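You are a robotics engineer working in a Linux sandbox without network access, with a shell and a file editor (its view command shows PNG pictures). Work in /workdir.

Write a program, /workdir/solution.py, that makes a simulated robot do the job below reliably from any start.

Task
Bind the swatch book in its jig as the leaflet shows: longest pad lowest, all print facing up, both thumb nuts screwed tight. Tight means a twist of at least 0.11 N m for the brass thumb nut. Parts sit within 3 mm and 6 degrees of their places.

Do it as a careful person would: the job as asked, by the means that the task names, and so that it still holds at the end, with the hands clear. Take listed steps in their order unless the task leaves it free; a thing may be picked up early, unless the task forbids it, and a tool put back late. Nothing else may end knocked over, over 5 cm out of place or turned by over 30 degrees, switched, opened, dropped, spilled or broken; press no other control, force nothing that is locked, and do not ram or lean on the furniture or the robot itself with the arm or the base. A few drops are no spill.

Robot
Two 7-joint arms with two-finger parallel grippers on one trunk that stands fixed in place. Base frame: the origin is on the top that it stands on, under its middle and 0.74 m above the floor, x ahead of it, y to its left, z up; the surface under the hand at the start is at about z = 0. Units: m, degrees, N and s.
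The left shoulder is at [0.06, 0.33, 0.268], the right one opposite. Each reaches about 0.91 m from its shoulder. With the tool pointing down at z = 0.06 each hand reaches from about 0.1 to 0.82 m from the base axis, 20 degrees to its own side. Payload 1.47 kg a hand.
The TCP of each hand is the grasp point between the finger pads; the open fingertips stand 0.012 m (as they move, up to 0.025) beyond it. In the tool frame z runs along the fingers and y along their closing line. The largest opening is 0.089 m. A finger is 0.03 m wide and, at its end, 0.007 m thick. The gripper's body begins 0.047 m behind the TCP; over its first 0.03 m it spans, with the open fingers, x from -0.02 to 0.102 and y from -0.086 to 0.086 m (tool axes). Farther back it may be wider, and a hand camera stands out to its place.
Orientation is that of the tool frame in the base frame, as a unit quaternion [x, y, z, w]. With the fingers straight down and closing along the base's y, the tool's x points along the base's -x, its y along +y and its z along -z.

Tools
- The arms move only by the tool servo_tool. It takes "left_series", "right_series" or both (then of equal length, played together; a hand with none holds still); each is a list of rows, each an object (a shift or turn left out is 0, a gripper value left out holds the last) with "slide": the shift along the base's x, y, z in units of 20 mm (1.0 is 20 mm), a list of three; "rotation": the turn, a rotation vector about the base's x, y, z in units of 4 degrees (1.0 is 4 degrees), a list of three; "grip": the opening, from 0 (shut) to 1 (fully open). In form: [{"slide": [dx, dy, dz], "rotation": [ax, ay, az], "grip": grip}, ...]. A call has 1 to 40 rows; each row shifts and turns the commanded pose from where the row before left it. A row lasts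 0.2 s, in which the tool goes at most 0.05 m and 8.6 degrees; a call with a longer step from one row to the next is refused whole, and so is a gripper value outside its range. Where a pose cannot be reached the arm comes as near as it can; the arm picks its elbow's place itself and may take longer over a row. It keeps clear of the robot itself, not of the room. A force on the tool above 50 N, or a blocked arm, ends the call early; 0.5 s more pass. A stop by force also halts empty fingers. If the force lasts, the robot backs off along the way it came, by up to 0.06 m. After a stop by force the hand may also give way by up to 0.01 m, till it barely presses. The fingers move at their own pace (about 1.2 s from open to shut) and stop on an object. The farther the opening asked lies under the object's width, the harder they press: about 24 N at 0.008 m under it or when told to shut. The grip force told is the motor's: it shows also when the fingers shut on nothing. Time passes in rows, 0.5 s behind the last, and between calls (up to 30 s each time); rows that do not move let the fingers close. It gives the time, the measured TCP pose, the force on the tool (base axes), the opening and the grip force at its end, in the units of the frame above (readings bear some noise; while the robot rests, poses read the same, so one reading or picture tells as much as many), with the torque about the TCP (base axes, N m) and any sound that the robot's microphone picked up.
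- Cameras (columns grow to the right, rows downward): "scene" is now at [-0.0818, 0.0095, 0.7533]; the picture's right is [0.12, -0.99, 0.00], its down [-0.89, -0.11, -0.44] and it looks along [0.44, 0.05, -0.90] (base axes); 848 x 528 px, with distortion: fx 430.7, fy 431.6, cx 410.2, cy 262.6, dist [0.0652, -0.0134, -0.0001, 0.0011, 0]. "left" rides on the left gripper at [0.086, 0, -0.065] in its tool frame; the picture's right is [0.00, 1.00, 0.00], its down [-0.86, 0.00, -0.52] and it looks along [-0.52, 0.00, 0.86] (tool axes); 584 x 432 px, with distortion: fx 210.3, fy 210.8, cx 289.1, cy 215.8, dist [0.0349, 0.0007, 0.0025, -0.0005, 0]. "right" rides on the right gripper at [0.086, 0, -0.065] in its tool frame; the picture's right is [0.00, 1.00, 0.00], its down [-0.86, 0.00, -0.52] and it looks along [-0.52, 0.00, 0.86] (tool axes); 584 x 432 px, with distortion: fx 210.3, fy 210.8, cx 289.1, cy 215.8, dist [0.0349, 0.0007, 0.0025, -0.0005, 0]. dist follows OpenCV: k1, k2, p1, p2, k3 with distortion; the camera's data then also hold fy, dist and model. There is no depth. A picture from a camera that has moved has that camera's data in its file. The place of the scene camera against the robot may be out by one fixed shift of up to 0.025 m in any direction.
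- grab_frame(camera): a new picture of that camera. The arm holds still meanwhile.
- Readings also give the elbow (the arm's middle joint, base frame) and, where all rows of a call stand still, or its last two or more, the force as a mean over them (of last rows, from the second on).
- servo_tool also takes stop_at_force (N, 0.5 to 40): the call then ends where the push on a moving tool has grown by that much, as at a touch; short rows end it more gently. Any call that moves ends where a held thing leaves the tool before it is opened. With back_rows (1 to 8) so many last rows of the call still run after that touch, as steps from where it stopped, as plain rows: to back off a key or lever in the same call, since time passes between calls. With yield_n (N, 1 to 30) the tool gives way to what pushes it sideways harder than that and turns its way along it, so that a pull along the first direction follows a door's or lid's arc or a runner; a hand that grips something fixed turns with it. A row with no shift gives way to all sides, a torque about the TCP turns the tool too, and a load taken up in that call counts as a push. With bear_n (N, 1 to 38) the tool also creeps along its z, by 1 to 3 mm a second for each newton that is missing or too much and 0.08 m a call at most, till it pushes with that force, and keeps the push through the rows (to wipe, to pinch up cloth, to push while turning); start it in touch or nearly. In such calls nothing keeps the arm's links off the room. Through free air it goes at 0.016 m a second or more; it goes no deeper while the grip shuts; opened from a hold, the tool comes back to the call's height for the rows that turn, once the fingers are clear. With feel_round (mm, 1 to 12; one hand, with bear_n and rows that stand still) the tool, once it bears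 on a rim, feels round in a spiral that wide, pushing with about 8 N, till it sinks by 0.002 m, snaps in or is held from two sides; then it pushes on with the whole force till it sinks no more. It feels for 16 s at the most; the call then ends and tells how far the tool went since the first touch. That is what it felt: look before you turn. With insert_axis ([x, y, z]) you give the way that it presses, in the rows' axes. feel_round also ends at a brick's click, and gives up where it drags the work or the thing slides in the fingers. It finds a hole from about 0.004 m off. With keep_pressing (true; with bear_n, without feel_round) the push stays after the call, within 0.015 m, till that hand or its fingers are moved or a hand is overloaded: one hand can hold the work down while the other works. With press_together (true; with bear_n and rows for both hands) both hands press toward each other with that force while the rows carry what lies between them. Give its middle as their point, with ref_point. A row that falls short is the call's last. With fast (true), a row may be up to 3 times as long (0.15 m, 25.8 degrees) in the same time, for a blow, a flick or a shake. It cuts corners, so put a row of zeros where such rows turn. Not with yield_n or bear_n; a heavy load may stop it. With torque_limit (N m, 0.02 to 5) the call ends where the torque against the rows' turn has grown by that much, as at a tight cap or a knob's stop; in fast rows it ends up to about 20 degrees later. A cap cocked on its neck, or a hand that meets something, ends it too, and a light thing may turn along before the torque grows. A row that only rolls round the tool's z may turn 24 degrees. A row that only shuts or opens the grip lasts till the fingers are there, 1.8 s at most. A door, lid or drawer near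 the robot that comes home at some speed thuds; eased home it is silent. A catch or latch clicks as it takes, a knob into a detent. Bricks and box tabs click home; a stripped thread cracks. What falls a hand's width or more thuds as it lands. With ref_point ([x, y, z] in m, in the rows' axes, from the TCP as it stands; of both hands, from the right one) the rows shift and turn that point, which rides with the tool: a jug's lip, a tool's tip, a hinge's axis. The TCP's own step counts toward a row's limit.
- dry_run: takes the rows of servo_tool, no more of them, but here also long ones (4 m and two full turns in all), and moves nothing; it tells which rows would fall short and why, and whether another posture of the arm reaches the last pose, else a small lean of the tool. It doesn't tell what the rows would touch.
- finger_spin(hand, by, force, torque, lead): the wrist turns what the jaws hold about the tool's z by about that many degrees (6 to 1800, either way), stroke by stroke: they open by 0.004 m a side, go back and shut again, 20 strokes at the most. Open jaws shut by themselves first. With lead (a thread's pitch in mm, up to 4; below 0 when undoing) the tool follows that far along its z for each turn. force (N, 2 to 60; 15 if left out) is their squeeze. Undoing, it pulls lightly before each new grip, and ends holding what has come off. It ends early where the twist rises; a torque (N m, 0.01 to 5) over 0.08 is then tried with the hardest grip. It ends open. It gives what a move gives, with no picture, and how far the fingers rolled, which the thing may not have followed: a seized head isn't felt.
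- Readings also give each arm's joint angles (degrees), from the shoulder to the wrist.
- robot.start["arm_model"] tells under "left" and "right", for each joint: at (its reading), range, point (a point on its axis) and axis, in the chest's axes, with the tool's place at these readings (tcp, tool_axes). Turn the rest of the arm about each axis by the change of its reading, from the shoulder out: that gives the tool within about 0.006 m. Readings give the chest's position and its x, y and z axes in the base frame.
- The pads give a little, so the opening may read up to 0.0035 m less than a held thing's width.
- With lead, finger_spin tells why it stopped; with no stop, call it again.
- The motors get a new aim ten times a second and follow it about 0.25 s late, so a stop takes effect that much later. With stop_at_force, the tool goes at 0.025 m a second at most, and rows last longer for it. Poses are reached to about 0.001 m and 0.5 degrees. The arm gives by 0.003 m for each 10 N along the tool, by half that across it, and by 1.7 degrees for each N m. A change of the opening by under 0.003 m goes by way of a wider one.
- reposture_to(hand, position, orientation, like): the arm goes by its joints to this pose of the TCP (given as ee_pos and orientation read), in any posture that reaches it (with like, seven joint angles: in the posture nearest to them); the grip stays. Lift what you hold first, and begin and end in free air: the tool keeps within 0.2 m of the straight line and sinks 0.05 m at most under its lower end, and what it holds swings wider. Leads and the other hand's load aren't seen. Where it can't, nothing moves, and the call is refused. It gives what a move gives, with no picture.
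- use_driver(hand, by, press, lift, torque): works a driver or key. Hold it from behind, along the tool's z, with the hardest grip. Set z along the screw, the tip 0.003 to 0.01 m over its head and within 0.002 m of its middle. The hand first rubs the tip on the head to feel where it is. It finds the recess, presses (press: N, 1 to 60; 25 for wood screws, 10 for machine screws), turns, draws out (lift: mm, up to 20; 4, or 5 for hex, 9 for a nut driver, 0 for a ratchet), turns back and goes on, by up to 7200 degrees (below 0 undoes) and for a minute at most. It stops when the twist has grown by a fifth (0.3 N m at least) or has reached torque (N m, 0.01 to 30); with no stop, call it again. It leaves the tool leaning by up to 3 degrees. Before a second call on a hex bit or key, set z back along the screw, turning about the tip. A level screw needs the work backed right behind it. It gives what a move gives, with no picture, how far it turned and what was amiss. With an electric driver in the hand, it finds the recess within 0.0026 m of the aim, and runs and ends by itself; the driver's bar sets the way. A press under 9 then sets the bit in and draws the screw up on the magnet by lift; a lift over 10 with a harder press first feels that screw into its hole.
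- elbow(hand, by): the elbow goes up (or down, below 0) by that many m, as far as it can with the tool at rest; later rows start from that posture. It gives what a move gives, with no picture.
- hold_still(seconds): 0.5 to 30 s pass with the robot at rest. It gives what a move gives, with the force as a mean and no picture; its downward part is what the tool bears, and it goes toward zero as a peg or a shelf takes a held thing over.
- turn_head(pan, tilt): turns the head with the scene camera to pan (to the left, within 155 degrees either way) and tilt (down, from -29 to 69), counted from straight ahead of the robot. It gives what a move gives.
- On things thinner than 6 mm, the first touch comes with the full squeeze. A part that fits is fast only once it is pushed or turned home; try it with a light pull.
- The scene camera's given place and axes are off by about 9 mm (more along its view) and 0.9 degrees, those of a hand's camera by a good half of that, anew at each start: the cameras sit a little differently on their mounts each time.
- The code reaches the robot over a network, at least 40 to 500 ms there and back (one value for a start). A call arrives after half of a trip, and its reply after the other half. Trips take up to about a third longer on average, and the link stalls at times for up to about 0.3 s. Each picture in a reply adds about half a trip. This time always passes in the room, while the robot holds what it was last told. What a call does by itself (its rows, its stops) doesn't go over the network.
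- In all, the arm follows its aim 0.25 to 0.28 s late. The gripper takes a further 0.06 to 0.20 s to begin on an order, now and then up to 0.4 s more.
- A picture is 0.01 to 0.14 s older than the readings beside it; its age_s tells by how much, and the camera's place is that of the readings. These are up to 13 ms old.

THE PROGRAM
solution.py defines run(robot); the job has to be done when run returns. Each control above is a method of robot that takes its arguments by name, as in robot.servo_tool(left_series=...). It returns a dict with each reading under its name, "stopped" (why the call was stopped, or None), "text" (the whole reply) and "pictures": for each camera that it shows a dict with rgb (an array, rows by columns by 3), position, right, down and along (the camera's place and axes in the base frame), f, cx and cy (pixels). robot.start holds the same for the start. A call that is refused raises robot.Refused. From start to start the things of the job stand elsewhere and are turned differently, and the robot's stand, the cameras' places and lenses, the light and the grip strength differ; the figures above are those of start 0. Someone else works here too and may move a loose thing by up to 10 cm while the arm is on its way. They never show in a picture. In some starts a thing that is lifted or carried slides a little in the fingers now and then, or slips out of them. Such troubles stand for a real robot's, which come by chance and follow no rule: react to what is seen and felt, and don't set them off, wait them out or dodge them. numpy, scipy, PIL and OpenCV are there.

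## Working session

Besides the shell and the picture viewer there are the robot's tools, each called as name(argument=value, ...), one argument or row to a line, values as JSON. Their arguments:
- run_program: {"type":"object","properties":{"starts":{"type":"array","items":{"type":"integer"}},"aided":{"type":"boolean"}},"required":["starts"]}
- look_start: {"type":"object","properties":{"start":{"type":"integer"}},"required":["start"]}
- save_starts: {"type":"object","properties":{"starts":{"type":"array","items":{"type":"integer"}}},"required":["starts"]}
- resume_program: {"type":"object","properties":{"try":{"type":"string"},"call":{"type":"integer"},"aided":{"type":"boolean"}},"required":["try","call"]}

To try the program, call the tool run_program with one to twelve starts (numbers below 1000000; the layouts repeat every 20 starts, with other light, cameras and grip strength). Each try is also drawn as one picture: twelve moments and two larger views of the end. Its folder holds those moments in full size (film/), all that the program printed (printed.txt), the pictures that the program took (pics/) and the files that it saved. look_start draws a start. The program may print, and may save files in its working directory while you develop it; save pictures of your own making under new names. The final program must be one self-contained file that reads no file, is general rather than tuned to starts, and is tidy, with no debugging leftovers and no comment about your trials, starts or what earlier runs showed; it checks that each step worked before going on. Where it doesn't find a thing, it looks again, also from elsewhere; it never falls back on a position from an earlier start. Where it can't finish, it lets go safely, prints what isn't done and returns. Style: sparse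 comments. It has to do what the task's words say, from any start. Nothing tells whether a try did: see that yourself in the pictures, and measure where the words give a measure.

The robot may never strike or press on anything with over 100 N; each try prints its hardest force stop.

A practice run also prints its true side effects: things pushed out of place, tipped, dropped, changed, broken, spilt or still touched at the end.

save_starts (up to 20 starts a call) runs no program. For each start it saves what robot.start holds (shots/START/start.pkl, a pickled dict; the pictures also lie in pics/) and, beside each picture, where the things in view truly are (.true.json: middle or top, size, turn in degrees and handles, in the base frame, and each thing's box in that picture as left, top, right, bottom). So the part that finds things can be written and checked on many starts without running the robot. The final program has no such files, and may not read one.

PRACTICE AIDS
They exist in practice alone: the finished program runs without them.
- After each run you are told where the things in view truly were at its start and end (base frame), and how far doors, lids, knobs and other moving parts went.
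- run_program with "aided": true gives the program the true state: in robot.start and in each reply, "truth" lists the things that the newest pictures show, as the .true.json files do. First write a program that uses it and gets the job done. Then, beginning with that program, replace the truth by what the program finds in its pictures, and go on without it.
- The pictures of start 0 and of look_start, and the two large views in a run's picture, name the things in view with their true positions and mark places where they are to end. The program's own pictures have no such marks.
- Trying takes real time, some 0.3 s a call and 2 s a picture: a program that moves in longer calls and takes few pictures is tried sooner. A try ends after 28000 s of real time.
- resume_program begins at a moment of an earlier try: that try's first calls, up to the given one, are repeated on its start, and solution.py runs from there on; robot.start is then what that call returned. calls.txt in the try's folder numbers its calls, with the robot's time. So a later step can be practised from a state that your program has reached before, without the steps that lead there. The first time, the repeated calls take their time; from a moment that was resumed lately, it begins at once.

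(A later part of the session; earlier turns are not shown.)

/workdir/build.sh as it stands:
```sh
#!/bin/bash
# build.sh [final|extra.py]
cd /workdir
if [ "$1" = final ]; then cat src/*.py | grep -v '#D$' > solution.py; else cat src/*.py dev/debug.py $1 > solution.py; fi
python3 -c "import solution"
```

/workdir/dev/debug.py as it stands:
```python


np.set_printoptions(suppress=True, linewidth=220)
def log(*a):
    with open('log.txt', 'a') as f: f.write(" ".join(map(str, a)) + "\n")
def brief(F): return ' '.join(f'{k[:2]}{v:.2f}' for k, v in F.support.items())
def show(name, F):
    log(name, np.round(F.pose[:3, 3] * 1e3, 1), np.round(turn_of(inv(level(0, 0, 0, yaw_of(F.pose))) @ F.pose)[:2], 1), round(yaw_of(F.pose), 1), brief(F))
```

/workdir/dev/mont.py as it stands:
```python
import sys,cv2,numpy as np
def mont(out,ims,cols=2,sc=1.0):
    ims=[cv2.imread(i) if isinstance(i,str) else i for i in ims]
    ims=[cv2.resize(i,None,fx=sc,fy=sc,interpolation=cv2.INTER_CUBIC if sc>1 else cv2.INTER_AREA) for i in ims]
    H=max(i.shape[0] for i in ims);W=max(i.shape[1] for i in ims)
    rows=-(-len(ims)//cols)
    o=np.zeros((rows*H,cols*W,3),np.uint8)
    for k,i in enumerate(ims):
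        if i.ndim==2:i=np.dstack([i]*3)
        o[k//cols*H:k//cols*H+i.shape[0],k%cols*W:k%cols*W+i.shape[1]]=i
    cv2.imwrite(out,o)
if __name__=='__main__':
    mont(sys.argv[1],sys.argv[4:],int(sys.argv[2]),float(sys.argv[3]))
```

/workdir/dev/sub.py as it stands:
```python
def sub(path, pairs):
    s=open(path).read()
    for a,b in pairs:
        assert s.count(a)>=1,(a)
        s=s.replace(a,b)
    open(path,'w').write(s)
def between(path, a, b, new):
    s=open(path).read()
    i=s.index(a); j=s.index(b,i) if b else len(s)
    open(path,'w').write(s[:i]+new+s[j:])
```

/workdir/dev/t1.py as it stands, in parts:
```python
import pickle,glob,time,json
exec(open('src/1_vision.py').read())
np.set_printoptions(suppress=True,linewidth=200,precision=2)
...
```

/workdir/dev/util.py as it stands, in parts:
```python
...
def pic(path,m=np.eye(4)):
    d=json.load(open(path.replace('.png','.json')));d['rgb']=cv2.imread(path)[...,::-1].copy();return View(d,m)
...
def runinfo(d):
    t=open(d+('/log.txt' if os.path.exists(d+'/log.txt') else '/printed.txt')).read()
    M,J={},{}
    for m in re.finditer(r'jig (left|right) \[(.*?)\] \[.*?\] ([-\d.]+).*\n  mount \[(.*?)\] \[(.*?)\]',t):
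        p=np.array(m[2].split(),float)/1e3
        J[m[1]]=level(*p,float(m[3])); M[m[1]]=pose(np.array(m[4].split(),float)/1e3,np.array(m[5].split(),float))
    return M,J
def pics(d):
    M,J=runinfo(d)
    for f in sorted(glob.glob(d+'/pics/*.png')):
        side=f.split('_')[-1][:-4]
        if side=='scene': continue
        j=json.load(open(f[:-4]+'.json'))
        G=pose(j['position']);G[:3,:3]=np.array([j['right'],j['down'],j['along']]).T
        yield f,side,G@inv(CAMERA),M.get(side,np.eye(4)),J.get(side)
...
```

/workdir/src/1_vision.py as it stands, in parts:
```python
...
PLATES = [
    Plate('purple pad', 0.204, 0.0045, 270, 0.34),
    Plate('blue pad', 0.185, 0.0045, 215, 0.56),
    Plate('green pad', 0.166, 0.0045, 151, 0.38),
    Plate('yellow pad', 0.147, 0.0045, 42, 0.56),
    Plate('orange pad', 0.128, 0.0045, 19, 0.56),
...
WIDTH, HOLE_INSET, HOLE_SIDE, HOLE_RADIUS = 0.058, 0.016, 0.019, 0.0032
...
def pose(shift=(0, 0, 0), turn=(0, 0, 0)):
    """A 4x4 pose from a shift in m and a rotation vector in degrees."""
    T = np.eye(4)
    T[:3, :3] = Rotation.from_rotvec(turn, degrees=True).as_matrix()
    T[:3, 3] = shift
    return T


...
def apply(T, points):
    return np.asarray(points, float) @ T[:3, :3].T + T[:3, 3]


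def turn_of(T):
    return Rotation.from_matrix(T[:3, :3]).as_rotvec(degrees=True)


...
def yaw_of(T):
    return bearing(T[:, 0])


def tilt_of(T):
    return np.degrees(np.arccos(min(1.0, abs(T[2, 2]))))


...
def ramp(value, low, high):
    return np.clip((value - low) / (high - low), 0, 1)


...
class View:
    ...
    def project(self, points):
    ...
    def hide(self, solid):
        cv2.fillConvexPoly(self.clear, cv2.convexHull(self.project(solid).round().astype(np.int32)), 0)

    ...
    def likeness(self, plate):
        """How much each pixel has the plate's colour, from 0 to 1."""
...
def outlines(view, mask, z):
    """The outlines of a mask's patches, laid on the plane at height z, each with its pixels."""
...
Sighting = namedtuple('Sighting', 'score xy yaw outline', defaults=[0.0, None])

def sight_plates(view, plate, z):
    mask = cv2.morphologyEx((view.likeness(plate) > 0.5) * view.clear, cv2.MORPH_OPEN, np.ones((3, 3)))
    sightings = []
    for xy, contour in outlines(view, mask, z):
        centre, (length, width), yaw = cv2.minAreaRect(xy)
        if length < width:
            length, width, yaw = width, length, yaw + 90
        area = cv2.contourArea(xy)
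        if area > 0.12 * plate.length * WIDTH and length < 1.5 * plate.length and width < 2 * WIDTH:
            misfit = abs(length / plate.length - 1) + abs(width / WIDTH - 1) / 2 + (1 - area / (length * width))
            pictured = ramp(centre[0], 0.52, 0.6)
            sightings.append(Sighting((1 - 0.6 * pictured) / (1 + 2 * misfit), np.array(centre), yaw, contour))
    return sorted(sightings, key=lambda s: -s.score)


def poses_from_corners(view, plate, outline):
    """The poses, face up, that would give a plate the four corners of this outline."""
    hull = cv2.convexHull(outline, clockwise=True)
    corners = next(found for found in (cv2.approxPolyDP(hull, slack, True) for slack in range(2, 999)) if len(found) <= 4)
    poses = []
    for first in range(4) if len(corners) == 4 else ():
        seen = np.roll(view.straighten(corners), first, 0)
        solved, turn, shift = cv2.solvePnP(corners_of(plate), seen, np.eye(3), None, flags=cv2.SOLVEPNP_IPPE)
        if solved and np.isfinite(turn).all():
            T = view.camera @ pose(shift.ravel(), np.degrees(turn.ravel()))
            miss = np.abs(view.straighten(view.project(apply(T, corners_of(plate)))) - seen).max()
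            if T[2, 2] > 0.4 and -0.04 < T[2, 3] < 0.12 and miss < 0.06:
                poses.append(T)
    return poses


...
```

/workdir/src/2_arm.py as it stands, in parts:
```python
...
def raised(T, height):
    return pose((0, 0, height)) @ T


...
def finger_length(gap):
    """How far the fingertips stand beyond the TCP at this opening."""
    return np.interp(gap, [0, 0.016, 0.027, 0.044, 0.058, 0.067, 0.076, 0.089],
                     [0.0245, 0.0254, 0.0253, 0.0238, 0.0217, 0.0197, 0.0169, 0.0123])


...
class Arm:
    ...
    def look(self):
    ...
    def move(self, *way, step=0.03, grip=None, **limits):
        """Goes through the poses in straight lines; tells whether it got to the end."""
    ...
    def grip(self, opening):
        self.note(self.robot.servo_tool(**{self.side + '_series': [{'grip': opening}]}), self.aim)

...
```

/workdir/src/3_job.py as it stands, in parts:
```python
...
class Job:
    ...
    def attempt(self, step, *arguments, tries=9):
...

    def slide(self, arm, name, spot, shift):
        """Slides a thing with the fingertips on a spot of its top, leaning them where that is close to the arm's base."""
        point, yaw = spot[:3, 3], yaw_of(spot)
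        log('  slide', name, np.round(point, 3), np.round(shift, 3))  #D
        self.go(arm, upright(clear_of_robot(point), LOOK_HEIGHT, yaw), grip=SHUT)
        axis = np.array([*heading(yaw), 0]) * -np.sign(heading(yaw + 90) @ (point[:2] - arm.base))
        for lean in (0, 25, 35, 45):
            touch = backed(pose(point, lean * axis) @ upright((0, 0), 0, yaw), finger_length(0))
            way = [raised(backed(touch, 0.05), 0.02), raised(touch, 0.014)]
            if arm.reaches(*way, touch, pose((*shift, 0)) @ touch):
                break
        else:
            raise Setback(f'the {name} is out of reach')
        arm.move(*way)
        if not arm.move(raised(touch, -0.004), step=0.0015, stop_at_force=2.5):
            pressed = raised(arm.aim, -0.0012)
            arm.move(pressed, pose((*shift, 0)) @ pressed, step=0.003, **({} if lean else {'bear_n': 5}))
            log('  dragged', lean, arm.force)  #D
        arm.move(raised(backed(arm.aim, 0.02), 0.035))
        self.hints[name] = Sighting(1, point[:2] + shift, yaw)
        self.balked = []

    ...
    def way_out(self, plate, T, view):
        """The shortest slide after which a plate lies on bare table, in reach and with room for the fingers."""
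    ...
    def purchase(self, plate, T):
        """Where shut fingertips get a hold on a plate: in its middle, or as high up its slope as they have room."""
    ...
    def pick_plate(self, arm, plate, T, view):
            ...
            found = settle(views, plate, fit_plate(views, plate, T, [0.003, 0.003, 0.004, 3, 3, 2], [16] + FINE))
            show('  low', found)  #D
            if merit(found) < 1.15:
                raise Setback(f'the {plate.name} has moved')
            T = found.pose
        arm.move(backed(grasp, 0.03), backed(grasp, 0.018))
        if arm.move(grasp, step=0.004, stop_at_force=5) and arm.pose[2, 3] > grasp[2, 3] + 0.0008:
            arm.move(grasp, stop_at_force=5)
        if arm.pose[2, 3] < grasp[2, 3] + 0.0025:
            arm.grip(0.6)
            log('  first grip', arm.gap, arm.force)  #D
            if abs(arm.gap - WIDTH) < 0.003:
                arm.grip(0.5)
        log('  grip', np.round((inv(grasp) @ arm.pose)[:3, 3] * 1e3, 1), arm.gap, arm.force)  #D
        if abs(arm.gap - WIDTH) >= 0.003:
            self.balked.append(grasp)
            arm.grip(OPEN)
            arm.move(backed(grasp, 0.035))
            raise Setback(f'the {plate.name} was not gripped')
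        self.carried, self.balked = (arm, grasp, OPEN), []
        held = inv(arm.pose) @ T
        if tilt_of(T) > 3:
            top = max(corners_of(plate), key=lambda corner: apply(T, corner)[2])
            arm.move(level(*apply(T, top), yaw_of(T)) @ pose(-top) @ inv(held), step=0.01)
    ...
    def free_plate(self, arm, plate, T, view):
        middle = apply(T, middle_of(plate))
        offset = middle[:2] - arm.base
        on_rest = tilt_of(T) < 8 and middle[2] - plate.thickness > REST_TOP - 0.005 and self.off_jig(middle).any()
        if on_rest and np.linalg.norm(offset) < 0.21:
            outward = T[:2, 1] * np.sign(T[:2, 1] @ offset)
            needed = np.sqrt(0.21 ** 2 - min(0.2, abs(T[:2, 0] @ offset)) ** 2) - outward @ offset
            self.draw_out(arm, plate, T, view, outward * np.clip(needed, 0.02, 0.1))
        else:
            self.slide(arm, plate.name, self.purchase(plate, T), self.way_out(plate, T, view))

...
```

```bash
cd /workdir && python3 - <<'EOF'
import sys; sys.path.insert(0,'dev')
from sub import sub, between
sub('src/3_job.py', [
('''        if arm.pose[2, 3] < grasp[2, 3] + 0.0025:
            arm.grip(0.6)
            log('  first grip', arm.gap, arm.force)  #D
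            if abs(arm.gap - WIDTH) < 0.003:
                arm.grip(0.5)
''','''        gripped = arm.pose[2, 3] < grasp[2, 3] + 0.0025
        for opening in (0.6, 0.5):
            if gripped:
                arm.grip(opening)
                gripped = abs(arm.gap - WIDTH) < 0.0035
'''),
('''        if abs(arm.gap - WIDTH) >= 0.003:
            self.balked''','''        if not gripped:
            self.balked'''),
])
EOF
ls dev; sed -n 222,232p runs/029_start13/calls.txt | cut -c1-140; sed -n 55,135p runs/029_start7/log.txt | cut -c1-130
```

```text
at.py
ba0.py
base.py
caltest.py
cam.py
chaos.py
coverset.py
crops.py
debug.py
drops.sh
e1.py
e2.py
e3.py
hard.txt
layouts.pkl
mont.py
n1.py
n2.py
n3.py
nutchaos.py
nuts.sh
restset.pkl
resttest.py
seattest.py
stats.py
sub.py
t1.py
t2.py
t3.py
t4.py
t5.py
t6.py
t7.py
t_trace.py
util.py
v1_debug.py
x1.py
x2.py
222 326.4 s servo_tool
223 328.2 s servo_tool
224 329.7 s servo_tool
225 332.3 s servo_tool
226 332.4 s grab_frame
227 334.0 s servo_tool
228 335.0 s servo_tool
229 335.2 s grab_frame
230 337.1 s servo_tool
231 337.3 s grab_frame
232 339.4 s servo_tool
  hover1 [259.8 109.   19.6] [-29.3  -0.1] 86.3 he0.94 ho0.60 si1.00
  hover2 [259.4 109.3  17.1] [-28.3   0.1] 86.4 he0.94 ho0.62 si0.95
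  slide green pad [0.255 0.042 0.017] [-0.056  0.021]
    left 204.4 [0.2552 0.0424 0.04  ] [-0.6 -0.4  0.6] ['stopped in row 13 (left hand): the force on the tool changed by as much a
    SHORT left [0.199 0.063 0.039] [ 0.001  -0.0011 -0.0102] [45.7, -5.2, 17.8, 162.7, 3.7, 22.6, 146.5]
  dragged 0 [ 2.4 -0.2  6.1]
    SHORT left [0.2   0.062 0.086] [-0.002   0.001  -0.0057] [47.3, -17.5, 17.0, 161.4, 8.3, 35.9, 143.4]
green pad lap 0 1 [0.199 0.063] 86
  hover1 [254.9 109.3  14.2] [-19.8  -0.3] 88.9 he0.44 ho1.00 si0.92
  hover2 [254.6 109.5  14.8] [-21.9   0.6] 88.6 he0.58 ho0.99 si0.94
  low [254.6 110.   14.5] [-20.8  -0.2] 88.9 he1.00 ho0.97 si0.98
  grip [-2.9  1.4 -4.6] 0.0462 [-4.1  3.  14.6]
SETBACK the green pad was not gripped
green pad lap 0 1 [0.253 0.043] 89
  hover1 [254.8 108.    9. ] [-15.6  -0.9] 89.4 he0.72 ho1.00 si1.00
  hover2 [252.  -29.8  15.8] [25.5  0.1] -90.7 he0.25 ho0.70 si1.00
  slide green pad [0.253 0.037 0.016] [-0.056  0.021]
    left 248.9 [0.2538 0.0379 0.0392] [1.5 1.1 0.6] ['stopped in row 13 (left hand): the force on the tool changed by as much as w
    SHORT left [0.197 0.058 0.038] [ 0.0011 -0.0024 -0.0146] [63.1, -3.2, 0.0, 162.6, -0.6, 20.1, -27.0]
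  dragged 0 [ 2.8 -1.2  4.9]
    SHORT left [0.198 0.057 0.082] [-0.0005  0.0012 -0.0068] [62.8, -15.3, 0.3, 161.6, 0.0, 33.2, -27.5]
green pad lap 0 1 [0.196 0.058] -91
  hover1 [254.1 108.6  14.8] [-19.5  -0.9] 89.8 he0.89 ho1.00 si0.95
  hover2 [253.8 108.7  15.3] [-21.9   0.2] 89.3 he0.56 ho1.00 si0.90
  low [253.9 108.8  14.4] [-20.6  -0.1] 89.5 he1.00 ho1.00 si0.98
    left 272.4 [0.2471 0.0306 0.037 ] [-0.1 -1.2  1.7] ['stopped in row 1 (left hand): the force on the tool passed its limit at 5
  grip [ 0.8  1.6 -5.9] 0.0355 [-0.1 -1.2  1.7]
SETBACK the green pad was not gripped
green pad lap 0 1 [0.253 0.042] 89
  hover1 [252.  106.8   9.8] [-11.5  -0.4] 89.8 he0.83 ho1.00 si1.00
  hover2 [251.5 107.2  13. ] [-17.3   0.2] 89.7 he0.86 ho0.75 si0.96
  slide green pad [0.251 0.04  0.013] [-0.06  0.  ]
    left 291.2 [0.2538 0.0399 0.0363] [-1.4 -0.1 -0.1] ['stopped in row 14 (left hand): the force on the tool changed by as much a
    SHORT left [0.194 0.04  0.035] [ 0.0011 -0.0008 -0.0069] [44.7, -2.1, 20.9, 159.5, 1.2, 22.3, 154.4]
  dragged 0 [ 1.6 -0.2  4.2]
green pad lap 0 1 [0.191 0.04 ] 90
  hover1 [222.6 100.7   5.7] [-0.  -0.8] 86.2 he0.94 ho1.00 si1.00
  slide green pad [0.218 0.034 0.005] [-0.023  0.009]
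    left 307.0 [0.2181 0.0314 0.0281] [-0.8  0.  -0.1] ['stopped in row 13 (left hand): the force on the tool changed by as much a
  dragged 0 [ 1.3 -0.7  3.5]
green pad lap 0 1 [0.195 0.042] 86
  hover1 [202.9 108.    6. ] [-6.4 -0. ] 83.9 he0.94 ho0.88 si0.98
  hover2 [202.9 108.4   7.6] [-6.9  0.6] 83.8 he0.89 ho0.76 si0.98
  low [203.  108.    4.7] [-4.  -0.5] 83.9 he1.00 ho0.85 si0.98
  grip [-1.6 -0.2 -2. ] 0.0461 [-2.7  0.   8.4]
SETBACK the green pad was not gripped
green pad lap 0 1 [0.196 0.042] 84
  hover1 [209.7 106.3   5.4] [-1.7 -0.1] 84.0 he1.00 ho0.93 si1.00
  low [209.5 106.3   4.7] [-1.2  0.4] 84.0 he1.00 ho0.95 si0.98
    left 335.7 [0.2049 0.0509 0.0303] [ 1.3 -0.5  2.8] ['stopped in row 4 (left hand): the force on the tool changed by as much as
  grip [-0.6  1.3 -9.1] 0.0728 [ 1.3 -0.5  2.8]
SETBACK the green pad was not gripped
green pad lap 0 1 [0.203 0.04 ] 84
  hover1 [209.1 106.4   6.5] [-6.8  0.3] 84.0 he1.00 ho0.82 si1.00
  hover2 [209.  106.5   7.7] [-8.6  0.7] 84.0 he0.92 ho0.69 si0.97
  low [209.1 106.4   4.6] [-1.7  0. ] 83.9 he0.56 ho0.88 si1.00
    left 352.4 [0.2062 0.0747 0.0306] [ 0.1 -0.2  0.9] ['stopped in row 5 (left hand): the force on the tool changed by as much as
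  grip [-0.8  0.5 -9.5] 0.073 [ 0.1 -0.2  0.9]
SETBACK the green pad was not gripped
green pad lap 0 1 [0.202 0.04 ] 84
  hover1 [209.4 106.6   5.9] [-3.5  0.7] 84.0 he1.00 ho1.00 si0.98
  hover2 [209.1 106.6   8.1] [-9.3  0.5] 83.9 he0.97 ho0.71 si0.96
  slide green pad [0.202 0.04  0.009] [-0.013 -0.022]
green pad lap 0 1 [0.19  0.018] 84
  hover1 [209.6 105.8   6.1] [-4.  -0.2] 84.2 he1.00 ho0.93 si0.98
  hover2 [209.5 105.6   6.1] [-5.   0.5] 84.2 he0.86 ho0.84 si0.95
  low [209.4 105.9   4.3] [-3.5  0.2] 84.2 he0.72 ho0.95 si0.95
  grip [ 1.7  1.5 -4.1] 0.0445 [0.3 0.4 4.4]
SETBACK the green pad was not gripped
green pad lap 0 1 [0.203 0.039] 84
  hover1 [216.9 106.6   6. ] [-3.9 -0. ] 84.5 he1.00 ho0.90 si0.97
  hover2 [216.8 106.8   6.2] [-5.4  0.5] 84.4 he0.92 ho0.82 si0.89
  low [217.2 106.8   4.7] [-1.2  0.1] 84.4 he0.83 ho0.95 si0.98
    left 418.8 [0.2109 0.052  0.0292] [ 1.7 -0.2  2. ] ['stopped in row 5 (left hand): the force on the tool changed by as much as
  grip [-0.2 -0.9 -8.3] 0.0731 [ 1.7 -0.2  2. ]
SETBACK the green pad was not gripped
green pad lap 0 1 [0.21 0.04] 84
  hover1 [217.2 106.9   6.2] [-4.2 -0.5] 84.4 he1.00 ho0.93 si0.95
  hover2 [216.8 107.3   8.5] [-8.9  0.5] 84.4 he0.89 ho0.75 si0.96
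  low [217.  106.7   4.7] [-0.5 -0. ] 84.4 he1.00 ho1.00 si1.00
  grip [ 0.5 -0.5 -0.2] 0.058 [0.5 0.3 1.3]
```

```bash
cd /workdir && cat > dev/mkres.py <<'EOF'
# mkres.py run nbound x y yaw [stop] : a dev tail that resumes with the state of that run
import sys; sys.path.insert(0,'/workdir/dev')
from util import *
d,n=sys.argv[1],int(sys.argv[2]); x,y,yaw=map(float,sys.argv[3:6]); last=int(sys.argv[6]) if len(sys.argv)>6 else n+1
M,J=runinfo(d)
open('dev/res.py','w').write(f'''

def run(robot):
    job = Job(robot)
    M, J = {dict((k,v.tolist()) for k,v in M.items())}, {dict((k,v.tolist()) for k,v in J.items())}
    for arm in reversed(job.arms):
        arm.mount, job.jigs[arm] = np.array(M[arm.side]), np.array(J[arm.side])
        arm.parked = arm.pose[2, 3] > 0.28
        log('jig', arm.side, np.round(job.jigs[arm][:3, 3] * 1e3, 2), '[0 0]', round(yaw_of(job.jigs[arm]), 2)); log('  mount', np.round(arm.mount[:3, 3] * 1e3, 2), np.round(turn_of(arm.mount), 2))
    job.bound = PLATES[:{n}]
    job.hints[PLATES[{n}].name] = Sighting(1, np.array([{x}, {y}]), {yaw})
    job.views = [job.arms[0].look()]
    for plate in PLATES[{n}:{last}]:
        job.attempt(job.bind, plate)
''')
EOF
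python3 dev/mkres.py runs/029_start13 6 0.352 -0.1 96 && ./build.sh dev/res.py; sed -n 50,56p runs/029_start7/log.txt | cut -c1-150;  awk '$2>185 && $2<200' runs/029_start7/calls.txt
```

```text
  low [262.5 343.   16.6] [-0.1  0.6] 66.6 he1.00 ho1.00 si0.93
  grip [-1.3 -1.1  0.1] 0.0582 [ 0.3 -0.4  1.4]
    left 179.4 [0.2964 0.0222 0.1019] [-1.5 -0.5 -0.1] ['stopped in row 18 (left hand): the held thing left the tool; the commanded pose is now the me
SETBACK the green pad slipped out of the fingers
green pad lap 0 1 [0.297 0.024] 85
  hover1 [259.8 109.   19.6] [-29.3  -0.1] 86.3 he0.94 ho0.60 si1.00
  hover2 [259.4 109.3  17.1] [-28.3   0.1] 86.4 he0.94 ho0.62 si0.95
117 185.8 s reposture_to
118 187.5 s servo_tool
119 187.8 s grab_frame
120 192.2 s servo_tool
121 192.5 s grab_frame
122 199.2 s servo_tool
123 199.4 s dry_run
```

resume_program(
  try="029_start13",
  call=227,
)

```text
start 13: the program crashed; ended at 469 s after 91 calls; force stops 0; side effects: none; picture: runs/030_start13/film.png
truly, at the start (base frame, m): purple card pad middle [0.245, -0.466, 0.014], turned -83.0 degrees; blue card pad middle [0.414, 0.188, 0.014], turned -82.0 degrees; green card pad middle [0.236, 0.163, 0.014], turned -82.0 degrees; yellow card pad middle [0.335, -0.455, 0.014], turned -83.0 degrees; orange card pad middle [0.325, 0.176, 0.014], turned -82.0 degrees; pink card pad middle [0.156, -0.478, 0.014], turned -83.0 degrees; front cover middle [0.433, -0.161, 0.014], turned -71.0 degrees; brass thumb nut middle [0.355, -0.299, 0.007], turned -139.0 degrees; brass thumb nut middle [0.5, -0.033, 0.007], turned 61.0 degrees; card rest middle [0.325, 0.176, 0.006], turned -82.0 degrees; back cover middle [0.31, -0.13, 0.028], turned -90.0 degrees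; cover rest middle [0.433, -0.161, 0.006], turned -71.0 degrees; leaflet middle [0.664, -0.048, 0.133], turned -92.0 degrees; card rest middle [0.245, -0.466, 0.006], turned -83.0 degrees
truly, at the end (base frame, m): purple card pad middle [0.31, -0.126, 0.013], turned -90.0 degrees; blue card pad middle [0.31, -0.117, 0.018], turned -90.0 degrees; green card pad middle [0.311, -0.108, 0.022], turned -90.0 degrees; yellow card pad middle [0.31, -0.098, 0.027], turned -90.0 degrees; orange card pad middle [0.31, -0.088, 0.031], turned -90.0 degrees; pink card pad middle [0.309, -0.079, 0.036], turned -91.0 degrees; front cover middle [0.365, -0.11, 0.016], turned -90.0 degrees; brass thumb nut middle [0.355, -0.299, 0.007], turned -139.0 degrees; brass thumb nut middle [0.5, -0.033, 0.007], turned 61.0 degrees; cover rest middle [0.435, -0.162, 0.006], turned -72.0 degrees; leaflet middle [0.664, -0.048, 0.133], turned -92.0 degrees; back cover middle [0.31, -0.129, 0.028], turned -90.0 degrees; card rest middle [0.325, 0.176, 0.006], turned -82.0 degrees; card rest middle [0.245, -0.466, 0.006], turned -83.0 degrees
Setback: the front cover was not found
Traceback (most recent call last):
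  File "solution.py", line 744, in attempt
    return step(*arguments)
  File "solution.py", line 1072, in bind
    arm, T, view = self.find_plate(plate)
                   ~~~~~~~~~~~~~~~^^^^^^^
  File "solution.py", line 846, in find_plate
    return self.search(plate.name, lambda view: sight_plates(view, plate, top), lambda seen: self.examine_plate(plate, seen))
           ~~~~~~~~~~~^^^^^^^^^^^^^^^^^^^^^^^^^^^^^^^^^^^^^^^^^^^^^^^^^^^^^^^^^^^^^^^^^^^^^^^^^^^^^^^^^^^^^^^^^^^^^^^^^^^^^^^
  File "solution.py", line 739, in search
    raise Lost(f'the {name} was not found')
<run_path>.Lost: the front cover was not found

During handling of the above exception, another exception occurred:

Traceback (most recent call last):
  File "solution.py", line 1424, in run
    job.attempt(job.bind, plate)
    ~~~~~~~~~~~^^^^^^^^^^^^^^^^^
  File "solution.py", line 750, in attempt
    raise Setback(str(trouble))
<run_path>.Setback: the front cover was not found
```

```bash
cd /workdir && cut -c1-140 runs/030_start13/log.txt | head -70; ls runs/030_start13/pics | grep png | tr '\n' ' '
```

```text
jig right [310.  -41.3  11. ] [0 0] 90.1
  mount [-0.35 -2.57  6.72] [0.02 0.13 0.11]
jig left [309.4 -41.2  11. ] [0 0] 90.0
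  mount [ 1.41  0.36 -6.66] [-0.47 -0.09  0.06]
front cover lap 0 1 [ 0.352 -0.1  ] 96
  hover1 [364.3 -81.6  19.5] [35.6 -0.4] 90.3 he0.50 ho0.80 si0.90 ta0.94
  hover2 [364.6 -81.9  18. ] [35.3 -0.1] 90.7 he0.47 ho0.88 si0.88 ta0.97
  slide front cover [ 0.345 -0.154  0.035] [0.046 0.039]
    right 344.6 [ 0.3451 -0.1536  0.06  ] [-0.2  0.4  0.7] ['stopped in row 13 (right hand): the force on the tool changed by as much as was
    SHORT right [ 0.391 -0.115  0.059] [ 0.0008 -0.001  -0.0305] [36.2, 9.2, -3.3, 144.8, 1.2, 26.0, -58.8]
  dragged 0 [ 0.6 -1.3  2.1]
front cover lap 0 1 [ 0.391 -0.116] 91
front cover lap 0 0.12 [0.656 0.587] 170
front cover lap 1 0.37 [ 0.365 -0.11 ] 91
front cover lap 1 0.15 [ 0.638 -0.141] 83
front cover lap 2 0.56 [ 0.365 -0.112] 90
front cover lap 2 0.18 [ 0.617 -0.144] 88
front cover lap 2 0.14 [ 0.646 -0.017] 68
front cover lap 3 0.33 [0.16  0.533] 26
  hover1 [193.3 542.4  49.4] [32.4 -9.4] 2.5 he0.22 ho0.28 si0.85 ta0.17
  hover2 [185.9 540.6  20.3] [11.3 -4.7] 10.6 he0.25 ho0.14 si0.38 ta0.22
  hover1 [184.5 539.3  16.2] [  4.3 -11.1] 11.1 he0.28 ho0.30 si0.25 ta0.11
   flat [184.6 538.6  15. ] [-0.  0.] 6.9 he0.17 ho0.30 si0.35 ta0.17
  hover2 [184.7 539.   10.2] [ 5.9 -7.6] 11.0 he0.14 ho0.14 si0.35 ta0.11
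   flat [182.3 538.8   3. ] [-0. -0.] 9.2 he0.14 ho0.15 si0.39 ta0.17
front cover lap 3 0.32 [ 0.365 -0.083] 58
front cover lap 3 0.15 [ 0.638 -0.14 ] 83
front cover lap 4 0.41 [ 0.363 -0.109] 91
front cover lap 4 0.16 [ 0.638 -0.141] 86
SETBACK the front cover was not found
265_left.png 267_right.png 269_right.png 278_right.png 283_left.png 286_scene.png 289_left.png 293_right.png 295_right.png 297_right.png 301_scene.png 304_left.png 308_right.png 310_right.png 312_right.png 314_right.png 318_scene.png 321_left.png 325_right.png 329_left.png 331_left.png 334_left.png 336_left.png 338_left.png 343_right.png 345_right.png 348_scene.png 351_left.png 355_right.png 357_right.png 359_right.png 
```

```bash
cd /workdir && cat > dev/t8.py <<'EOF'
import sys; sys.path.insert(0,'/workdir/dev')
from util import *
d='runs/030_start13'
M,J=runinfo(d)
P={os.path.basename(f)[:3]:(f,side,tool,m) for f,side,tool,m,j in pics(d)}
ims=[]
for k in ('267','278','295'):
    f,side,tool,m=P[k]
    v=pic(f,m); im=v.rgb[...,::-1].copy()
    for s in (-1,1): v.hide(apply(tool,(FINGER+[0,0.073/2,finger_length(0.073)])*[1,s,1]))
    like=v.likeness(PLATES[-1])
    print(k,[(round(s.score,2),s.xy.round(3)) for s in sight_plates(v,PLATES[-1],0.015)])
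    p=v.project(np.array([[0.368,-0.10,0.016],[0.372,-0.125,0.013]])).astype(int)
    for q in p: print('  hsv',[round(float(np.median(c[q[1]-3:q[1]+4,q[0]-3:q[0]+4])),2) for c in v.hsv], np.median(v.rgb[q[1]-3:q[1]+4,q[0]-3:q[0]+4].reshape(-1,3),0))
    ims+=[im,(like*255*v.clear).astype(np.uint8)]
mont('v/a.png',ims,2,0.8)
EOF
python3 dev/t8.py
```

```text
267 [(np.float64(0.41), array([ 0.36, -0.12])), (np.float64(0.16), array([ 0.65, -0.16]))]
  hsv [218.29, 0.42, 0.35] [33. 42. 57.]
  hsv [216.59, 0.06, 0.42] [68. 68. 66.]
278 [(np.float64(0.19), array([ 0.63, -0.16]))]
  hsv [217.6, 0.43, 0.4] [38. 48. 66.]
  hsv [38.25, 0.13, 0.46] [75. 72. 67.]
295 [(np.float64(0.14), array([ 0.63, -0.17]))]
  hsv [218.82, 0.44, 0.36] [32. 41. 57.]
  hsv [44.0, 0.09, 0.43] [64. 65. 62.]
```

View /workdir/v/a.png

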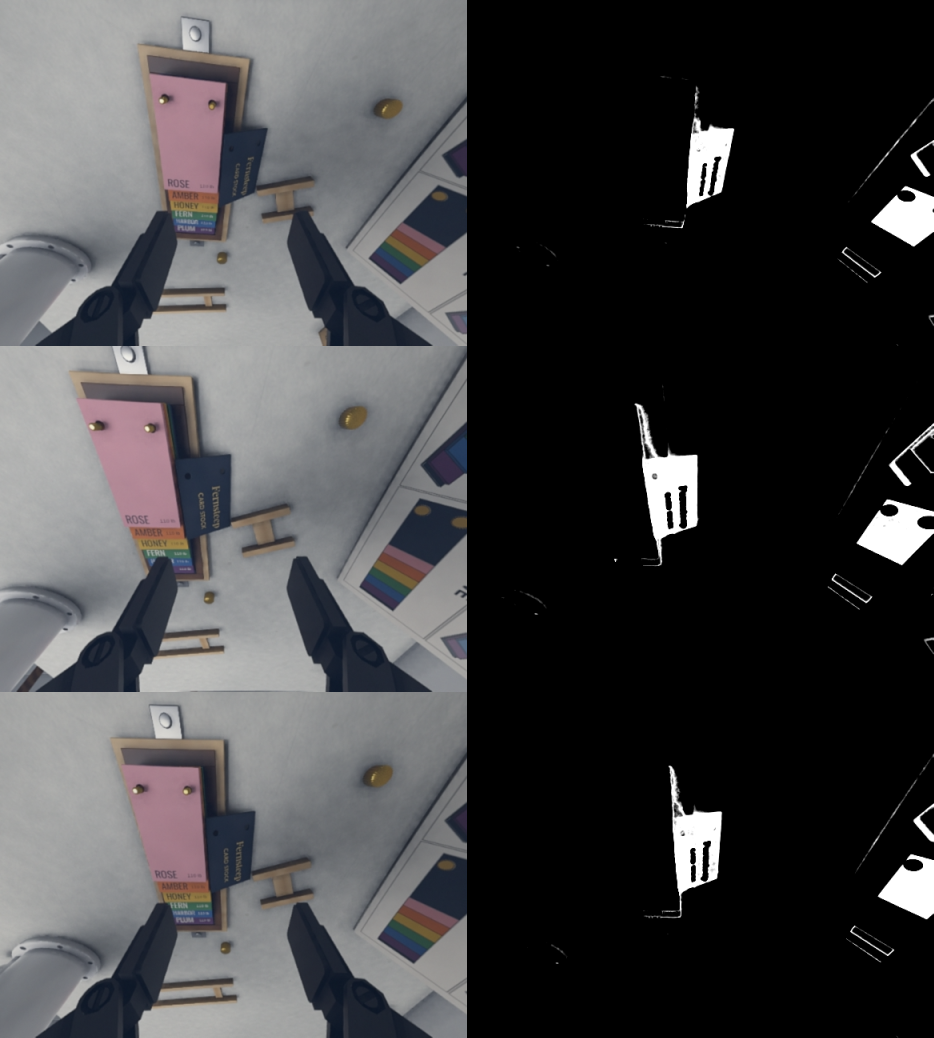

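```bash
cd /workdir && python3 - <<'EOF'
import sys; sys.path.insert(0,'dev')
from sub import sub, between
s=open('src/1_vision.py').read()
a=s.index('def sight_plates('); b=s.index('def poses_from_corners')
s=s[:a]+'''def trimmed(mask):
    """The mask, and the mask without the spurs that wider and wider brushes do not get into."""
    mask = cv2.morphologyEx(mask, cv2.MORPH_OPEN, np.ones((3, 3)))
    cv2.drawContours(mask, cv2.findContours(mask, cv2.RETR_EXTERNAL, cv2.CHAIN_APPROX_SIMPLE)[0], -1, 1, -1)
    disc = lambda radius: cv2.getStructuringElement(cv2.MORPH_ELLIPSE, (2 * radius + 1,) * 2)
    return [mask & cv2.dilate(cv2.erode(mask, disc(radius)), disc(7 * radius // 4)) for radius in (0, 4, 10)]


def sight_plates(view, plate, z):
    sightings = []
    for mask in trimmed((view.likeness(plate) > 0.5) * view.clear):
        for xy, contour in outlines(view, mask, z):
            centre, (length, width), yaw = cv2.minAreaRect(xy)
            if length < width:
                length, width, yaw = width, length, yaw + 90
            area = cv2.contourArea(xy)
            if area > 0.12 * plate.length * WIDTH and length < 1.5 * plate.length and width < 2 * WIDTH:
                misfit = abs(length / plate.length - 1) + abs(width / WIDTH - 1) / 2 + (1 - area / (length * width))
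                pictured = ramp(centre[0], 0.52, 0.6)
                sightings.append(Sighting((1 - 0.6 * pictured) / (1 + 2 * misfit), np.array(centre), yaw, contour))
    sightings.sort(key=lambda s: -s.score)
    return [s for i, s in enumerate(sightings) if all(np.hypot(*(s.xy - other.xy)) > 0.025 for other in sightings[:i])]


'''+s[b:]
open('src/1_vision.py','w').write(s)
sub('src/3_job.py', [
('''    def slide(self, arm, name, spot, shift):
''','''    def slide(self, arm, name, spot, shift, steep=False):
'''),
('''        if not arm.move(raised(touch, -0.004), step=0.0015, stop_at_force=2.5):
            pressed = raised(arm.aim, -0.0012)
            arm.move(pressed, pose((*shift, 0)) @ pressed, step=0.003, **({} if lean else {'bear_n': 5}))
            log('  dragged', lean, arm.force)  #D
''','''        arm.move(raised(touch, -0.007), step=0.0015, stop_at_force=2.5)
        if steep:  # a plate that leans like a ladder has to be pushed down first
            arm.move(raised(arm.aim, -0.025), step=0.002, stop_at_force=10)
            log('  pushed down', np.round(arm.pose[:3, 3] - touch[:3, 3], 4), arm.force)  #D
        pressed = raised(arm.aim, -0.0012)
        arm.move(pressed, pose((*shift, 0)) @ pressed, step=0.003, **({} if lean else {'bear_n': 5}))
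        log('  dragged', lean, arm.force)  #D
'''),
('''self.purchase(plate, T), self.way_out(plate, T, view))''','''self.purchase(plate, T), self.way_out(plate, T, view), tilt_of(T) > 18)'''),
])
EOF
python3 dev/t8.py; sed -i 's/        job.attempt(job.bind, plate)/        try: job.attempt(job.bind, plate)\n        except Setback: return/' dev/mkres.py; python3 dev/mkres.py runs/029_start13 6 0.352 -0.1 96 && ./build.sh dev/res.py
```

```text
267 [(np.float64(0.46), array([ 0.36, -0.12])), (np.float64(0.17), array([ 0.65, -0.16]))]
  hsv [218.29, 0.42, 0.35] [33. 42. 57.]
  hsv [216.59, 0.06, 0.42] [68. 68. 66.]
278 [(np.float64(0.5), array([ 0.36, -0.12])), (np.float64(0.19), array([ 0.64, -0.15]))]
  hsv [217.6, 0.43, 0.4] [38. 48. 66.]
  hsv [38.25, 0.13, 0.46] [75. 72. 67.]
295 [(np.float64(0.51), array([ 0.36, -0.12])), (np.float64(0.16), array([ 0.63, -0.17]))]
  hsv [218.82, 0.44, 0.36] [32. 41. 57.]
  hsv [44.0, 0.09, 0.43] [64. 65. 62.]
```

resume_program(
  try="029_start13",
  call=227,
)

```text
start 13: the program ran to its end; ended at 1622 s after 697 calls; force stops 0; side effects: none; picture: runs/031_start13/film.png
truly, at the start (base frame, m): purple card pad middle [0.245, -0.466, 0.014], turned -83.0 degrees; blue card pad middle [0.414, 0.188, 0.014], turned -82.0 degrees; green card pad middle [0.236, 0.163, 0.014], turned -82.0 degrees; yellow card pad middle [0.335, -0.455, 0.014], turned -83.0 degrees; orange card pad middle [0.325, 0.176, 0.014], turned -82.0 degrees; pink card pad middle [0.156, -0.478, 0.014], turned -83.0 degrees; front cover middle [0.433, -0.161, 0.014], turned -71.0 degrees; brass thumb nut middle [0.355, -0.299, 0.007], turned -139.0 degrees; brass thumb nut middle [0.5, -0.033, 0.007], turned 61.0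 degrees; card rest middle [0.325, 0.176, 0.006], turned -82.0 degrees; back cover middle [0.31, -0.13, 0.028], turned -90.0 degrees; cover rest middle [0.433, -0.161, 0.006], turned -71.0 degrees; leaflet middle [0.664, -0.048, 0.133], turned -92.0 degrees; card rest middle [0.245, -0.466, 0.006], turned -83.0 degrees
truly, at the end (base frame, m): purple card pad middle [0.309, -0.126, 0.013], turned -90.0 degrees; blue card pad middle [0.308, -0.117, 0.018], turned -91.0 degrees; green card pad middle [0.307, -0.107, 0.022], turned -91.0 degrees; yellow card pad middle [0.308, -0.098, 0.027], turned -91.0 degrees; orange card pad middle [0.308, -0.088, 0.031], turned -91.0 degrees; pink card pad middle [0.308, -0.079, 0.036], turned -91.0 degrees; front cover middle [0.31, -0.069, 0.039], turned -90.0 degrees; brass thumb nut middle [0.355, -0.299, 0.007], turned -139.0 degrees; brass thumb nut middle [0.5, -0.033, 0.007], turned 61.0 degrees; back cover middle [0.31, -0.129, 0.028], turned -90.0 degrees; cover rest middle [0.467, -0.165, 0.006], turned -105.0 degrees; card rest middle [0.325, 0.176, 0.006], turned -82.0 degrees; leaflet middle [0.664, -0.048, 0.133], turned -92.0 degrees; card rest middle [0.245, -0.466, 0.006], turned -83.0 degrees
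Setback: the front cover could not be got at
Setback: the front cover could not be got at
Setback: the front cover could not be got at
Setback: the front cover could not be got at
Setback: the front cover could not be got at
Setback: the front cover could not be got at
```

```bash
cd /workdir && grep -vE "stopped in row|lap" runs/031_start13/log.txt | cut -c1-100 | sed -n '5,62p'; echo ...; grep -E "slide|SETB|grip|low" runs/031_start13/log.txt | cut -c1-80 | tail -14
```

```text
  hover1 [364.5 -81.3  20.5] [35.4 -0.9] 90.5 he0.67 ho0.82 si0.90 ta1.00
  hover2 [364.6 -81.7  19.4] [35.3 -0.4] 90.7 he0.56 ho0.93 si0.93 ta1.00
  slide front cover [ 0.354 -0.11   0.03 ] [0.046 0.039]
  pushed down [ 0.0034  0.0017 -0.0038] [ 0.  -0.4  1.6]
    SHORT right [ 0.404 -0.07   0.05 ] [-0.0007 -0.0006 -0.0254] [38.0, 14.8, -0.8, 137.6, 0.3, 27.3
  dragged 0 [-1.6 -2.8  3.8]
  hover1 [364.3 -82.7  16.1] [32.2  0.1] 90.4 he0.39 ho0.88 si0.83 ta1.00
  hover2 [364.6 -82.   17.4] [32.4 -0.2] 90.1 he0.28 ho0.93 si0.85 ta0.97
  slide front cover [ 0.354 -0.11   0.028] [0.046 0.039]
  pushed down [ 0.0019  0.0011 -0.0041] [1.7 1.1 2.6]
    SHORT right [ 0.402 -0.07   0.047] [-0.0022 -0.002  -0.0228] [36.4, 14.3, 0.8, 138.2, -0.5, 27.4
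  dragged 0 [-0.4 -1.7  1.7]
  hover1 [364.6 -81.   15.2] [25.4 -0.2] 89.0 he0.28 ho1.00 si1.00 ta1.00
  hover2 [364.4 -81.7  14.1] [25.5 -0.2] 89.1 he0.28 ho1.00 si0.72 ta0.89
  slide front cover [ 0.352 -0.11   0.022] [0.046 0.039]
  pushed down [ 0.0024  0.0018 -0.0016] [1.6 0.2 2.1]
    SHORT right [ 0.401 -0.069  0.044] [-0.0017 -0.0013 -0.0197] [34.3, 14.5, 2.8, 137.9, -0.9, 27.8
  dragged 0 [-0.5 -0.1  1.5]
  hover1 [365.1 -80.   17.1] [25.4 -1.1] 88.2 he0.22 ho0.97 si0.98 ta1.00
  hover2 [364.9 -81.   15.7] [25.8 -1.1] 88.1 he0.25 ho1.00 si0.81 ta0.89
  slide front cover [ 0.352 -0.109  0.024] [0.046 0.039]
  pushed down [ 0.0012  0.0004 -0.0057] [0.3 0.2 2.9]
    SHORT right [ 0.399 -0.07   0.041] [-0.0005 -0.0008 -0.0155] [32.3, 14.2, 4.8, 137.8, -2.1, 28.3
  dragged 0 [0.3 0.1 1.2]
  hover1 [366.4 -77.2  19.9] [21.7 -2.5] 87.9 he0.22 ho0.80 si0.90 ta0.89
  hover2 [366.2 -79.2  16. ] [22.4 -1.8] 87.3 he0.08 ho0.84 si0.76 ta0.83
  slide front cover [ 0.353 -0.105  0.023] [0.046 0.039]
  pushed down [ 0.0004 -0.0013 -0.005 ] [-1.2  0.1  2.5]
    SHORT right [ 0.399 -0.067  0.041] [ 0.0004 -0.0003 -0.0157] [30.8, 14.7, 6.6, 137.3, -4.2, 28.4
  dragged 0 [-0.1  0.3  3.2]
  hover1 [366.5 -70.4  25.1] [ 2.9 -0.8] 88.4 he0.56 ho0.65 si0.90 ta0.33
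  hover2 [366.6 -75.7  19.4] [16.7 -2.9] 87.4 he0.14 ho0.44 si0.75 ta0.72
  hover1 [364.6 -79.   14.2] [7.9 1.8] 89.0 he0.50 ho0.40 si0.97 ta0.28
   flat [364.1 -78.1  15. ] [-0.  0.] 88.8 he0.50 ho0.25 si0.95 ta0.22
  hover2 [366.3 -80.5  10.9] [16.  -0.5] 89.3 he0.56 ho0.85 si0.44 ta1.00
  hover1 [363.5 -78.1  22. ] [ 9.9 -4.6] 89.0 he0.78 ho0.55 si0.93 ta0.56
   flat [362.8 -77.4  15. ] [0. 0.] 89.0 he0.61 ho0.53 si0.97 ta0.28
  hover2 [365.8 -80.   15.4] [19.6 -3. ] 86.4 he0.61 ho0.72 si0.34 ta0.86
  hover1 [366.6 -74.8  25.1] [25.7  1.5] 87.8 he0.61 ho0.75 si0.68 ta0.50
  hover2 [366.9 -80.6  15.1] [ 5.4 -0.6] 88.8 he0.64 ho0.56 si0.51 ta0.39
   flat [363.1 -80.5  15. ] [ 0. -0.] 91.3 he0.56 ho0.26 si0.29 ta0.36
  hover1 [ 53.1 509.1  -0.4] [-5.8  1.9] -136.8 he0.28 ho0.23 si0.67 ta0.28
   flat [ 51.9 508.3   3. ] [ 0. -0.] -136.9 he0.11 ho0.05 si0.63 ta0.22
  hover2 [ 59.5 519.2  25.4] [-30.1  13.1] -137.3 he0.17 ho0.35 si0.39 ta0.08
  hover1 [ 60.4 520.7  21.2] [-47.2   7. ] -138.9 he1.00 ho0.55 si0.57 ta0.28
  hover2 [ 60.9 526.4  34.7] [-52.1   9.9] -141.5 he0.69 ho0.25 si0.34 ta0.19
  hover1 [ 94.4 536.7  -2.8] [24.2  2.3] 39.1 he0.28 ho0.33 si0.63 ta0.17
  hover2 [ 94.1 538.1   6.7] [ 28.1 -12.4] 38.9 he0.17 ho0.16 si0.43 ta0.14
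  hover1 [103.7 543.   15.1] [-31.9  -2.7] 37.8 he0.22 ho0.33 si0.55 ta0.22
  hover2 [140.1 554.3  26.8] [14.8 -9.1] 25.8 he0.19 ho0.24 si0.18 ta0.22
  hover1 [566.9 514.8  28.9] [ 27.8 -27.6] -20.5 he0.00 ho0.68 si0.58 ta0.28
  hover2 [558.4 521.3  24.8] [39.6 10.2] -20.4 he0.11 ho0.34 si0.36 ta0.14
  hover1 [547.5 532.9  21.2] [11.7  0.2] -0.0 he0.11 ho0.17 si1.00 ta0.28
   flat [549.6 533.1  15. ] [ 0. -0.] 0.1 he0.06 ho0.12 si1.00 ta0.28
  hover2 [547.  532.6  21.5] [14.9  1.3] -0.1 he0.06 ho0.19 si0.74 ta0.11
  hover1 [495.6 524.5  18.4] [-32.   -5.8] 179.6 he0.28 ho0.23 si1.00 ta0.06
  hover2 [546.  526.   35.1] [39.1  5.9] -0.3 he0.11 ho0.15 si0.91 ta0.14
  hover1 [542.6 521.8  17. ] [41.3  6.3] -0.1 he0.06 ho0.15 si0.85 ta0.17
...
  slide front cover [ 0.355 -0.096  0.012] [0.038 0.014]
  slide front cover [ 0.378 -0.095  0.009] [0.038 0.014]
  slide front cover [ 0.379 -0.094  0.009] [0.023 0.009]
SETBACK the front cover could not be got at
  slide front cover [ 0.385 -0.094  0.008] [0.023 0.009]
  slide front cover [ 0.385 -0.094  0.008] [0.023 0.009]
  slide front cover [ 0.385 -0.094  0.009] [0.023 0.009]
  slide front cover [ 0.385 -0.098  0.003] [0.038 0.014]
  slide front cover [ 0.386 -0.096  0.006] [0.023 0.009]
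  slide front cover [ 0.386 -0.094  0.008] [0.023 0.009]
  slide front cover [ 0.396 -0.089  0.003] [0.023 0.009]
  low [414.  -54.3   3. ] [-0. -0.] 85.2 he1.00 ho0.80 si1.00 ta1.00
  grip [-0.3  2.1 -2.2] 0.058 [-1.6 -0.3  7.4]
  lowered [ 1.4  0.4 32.3] he0.50 ho0.47 si0.97 ta1.00
```

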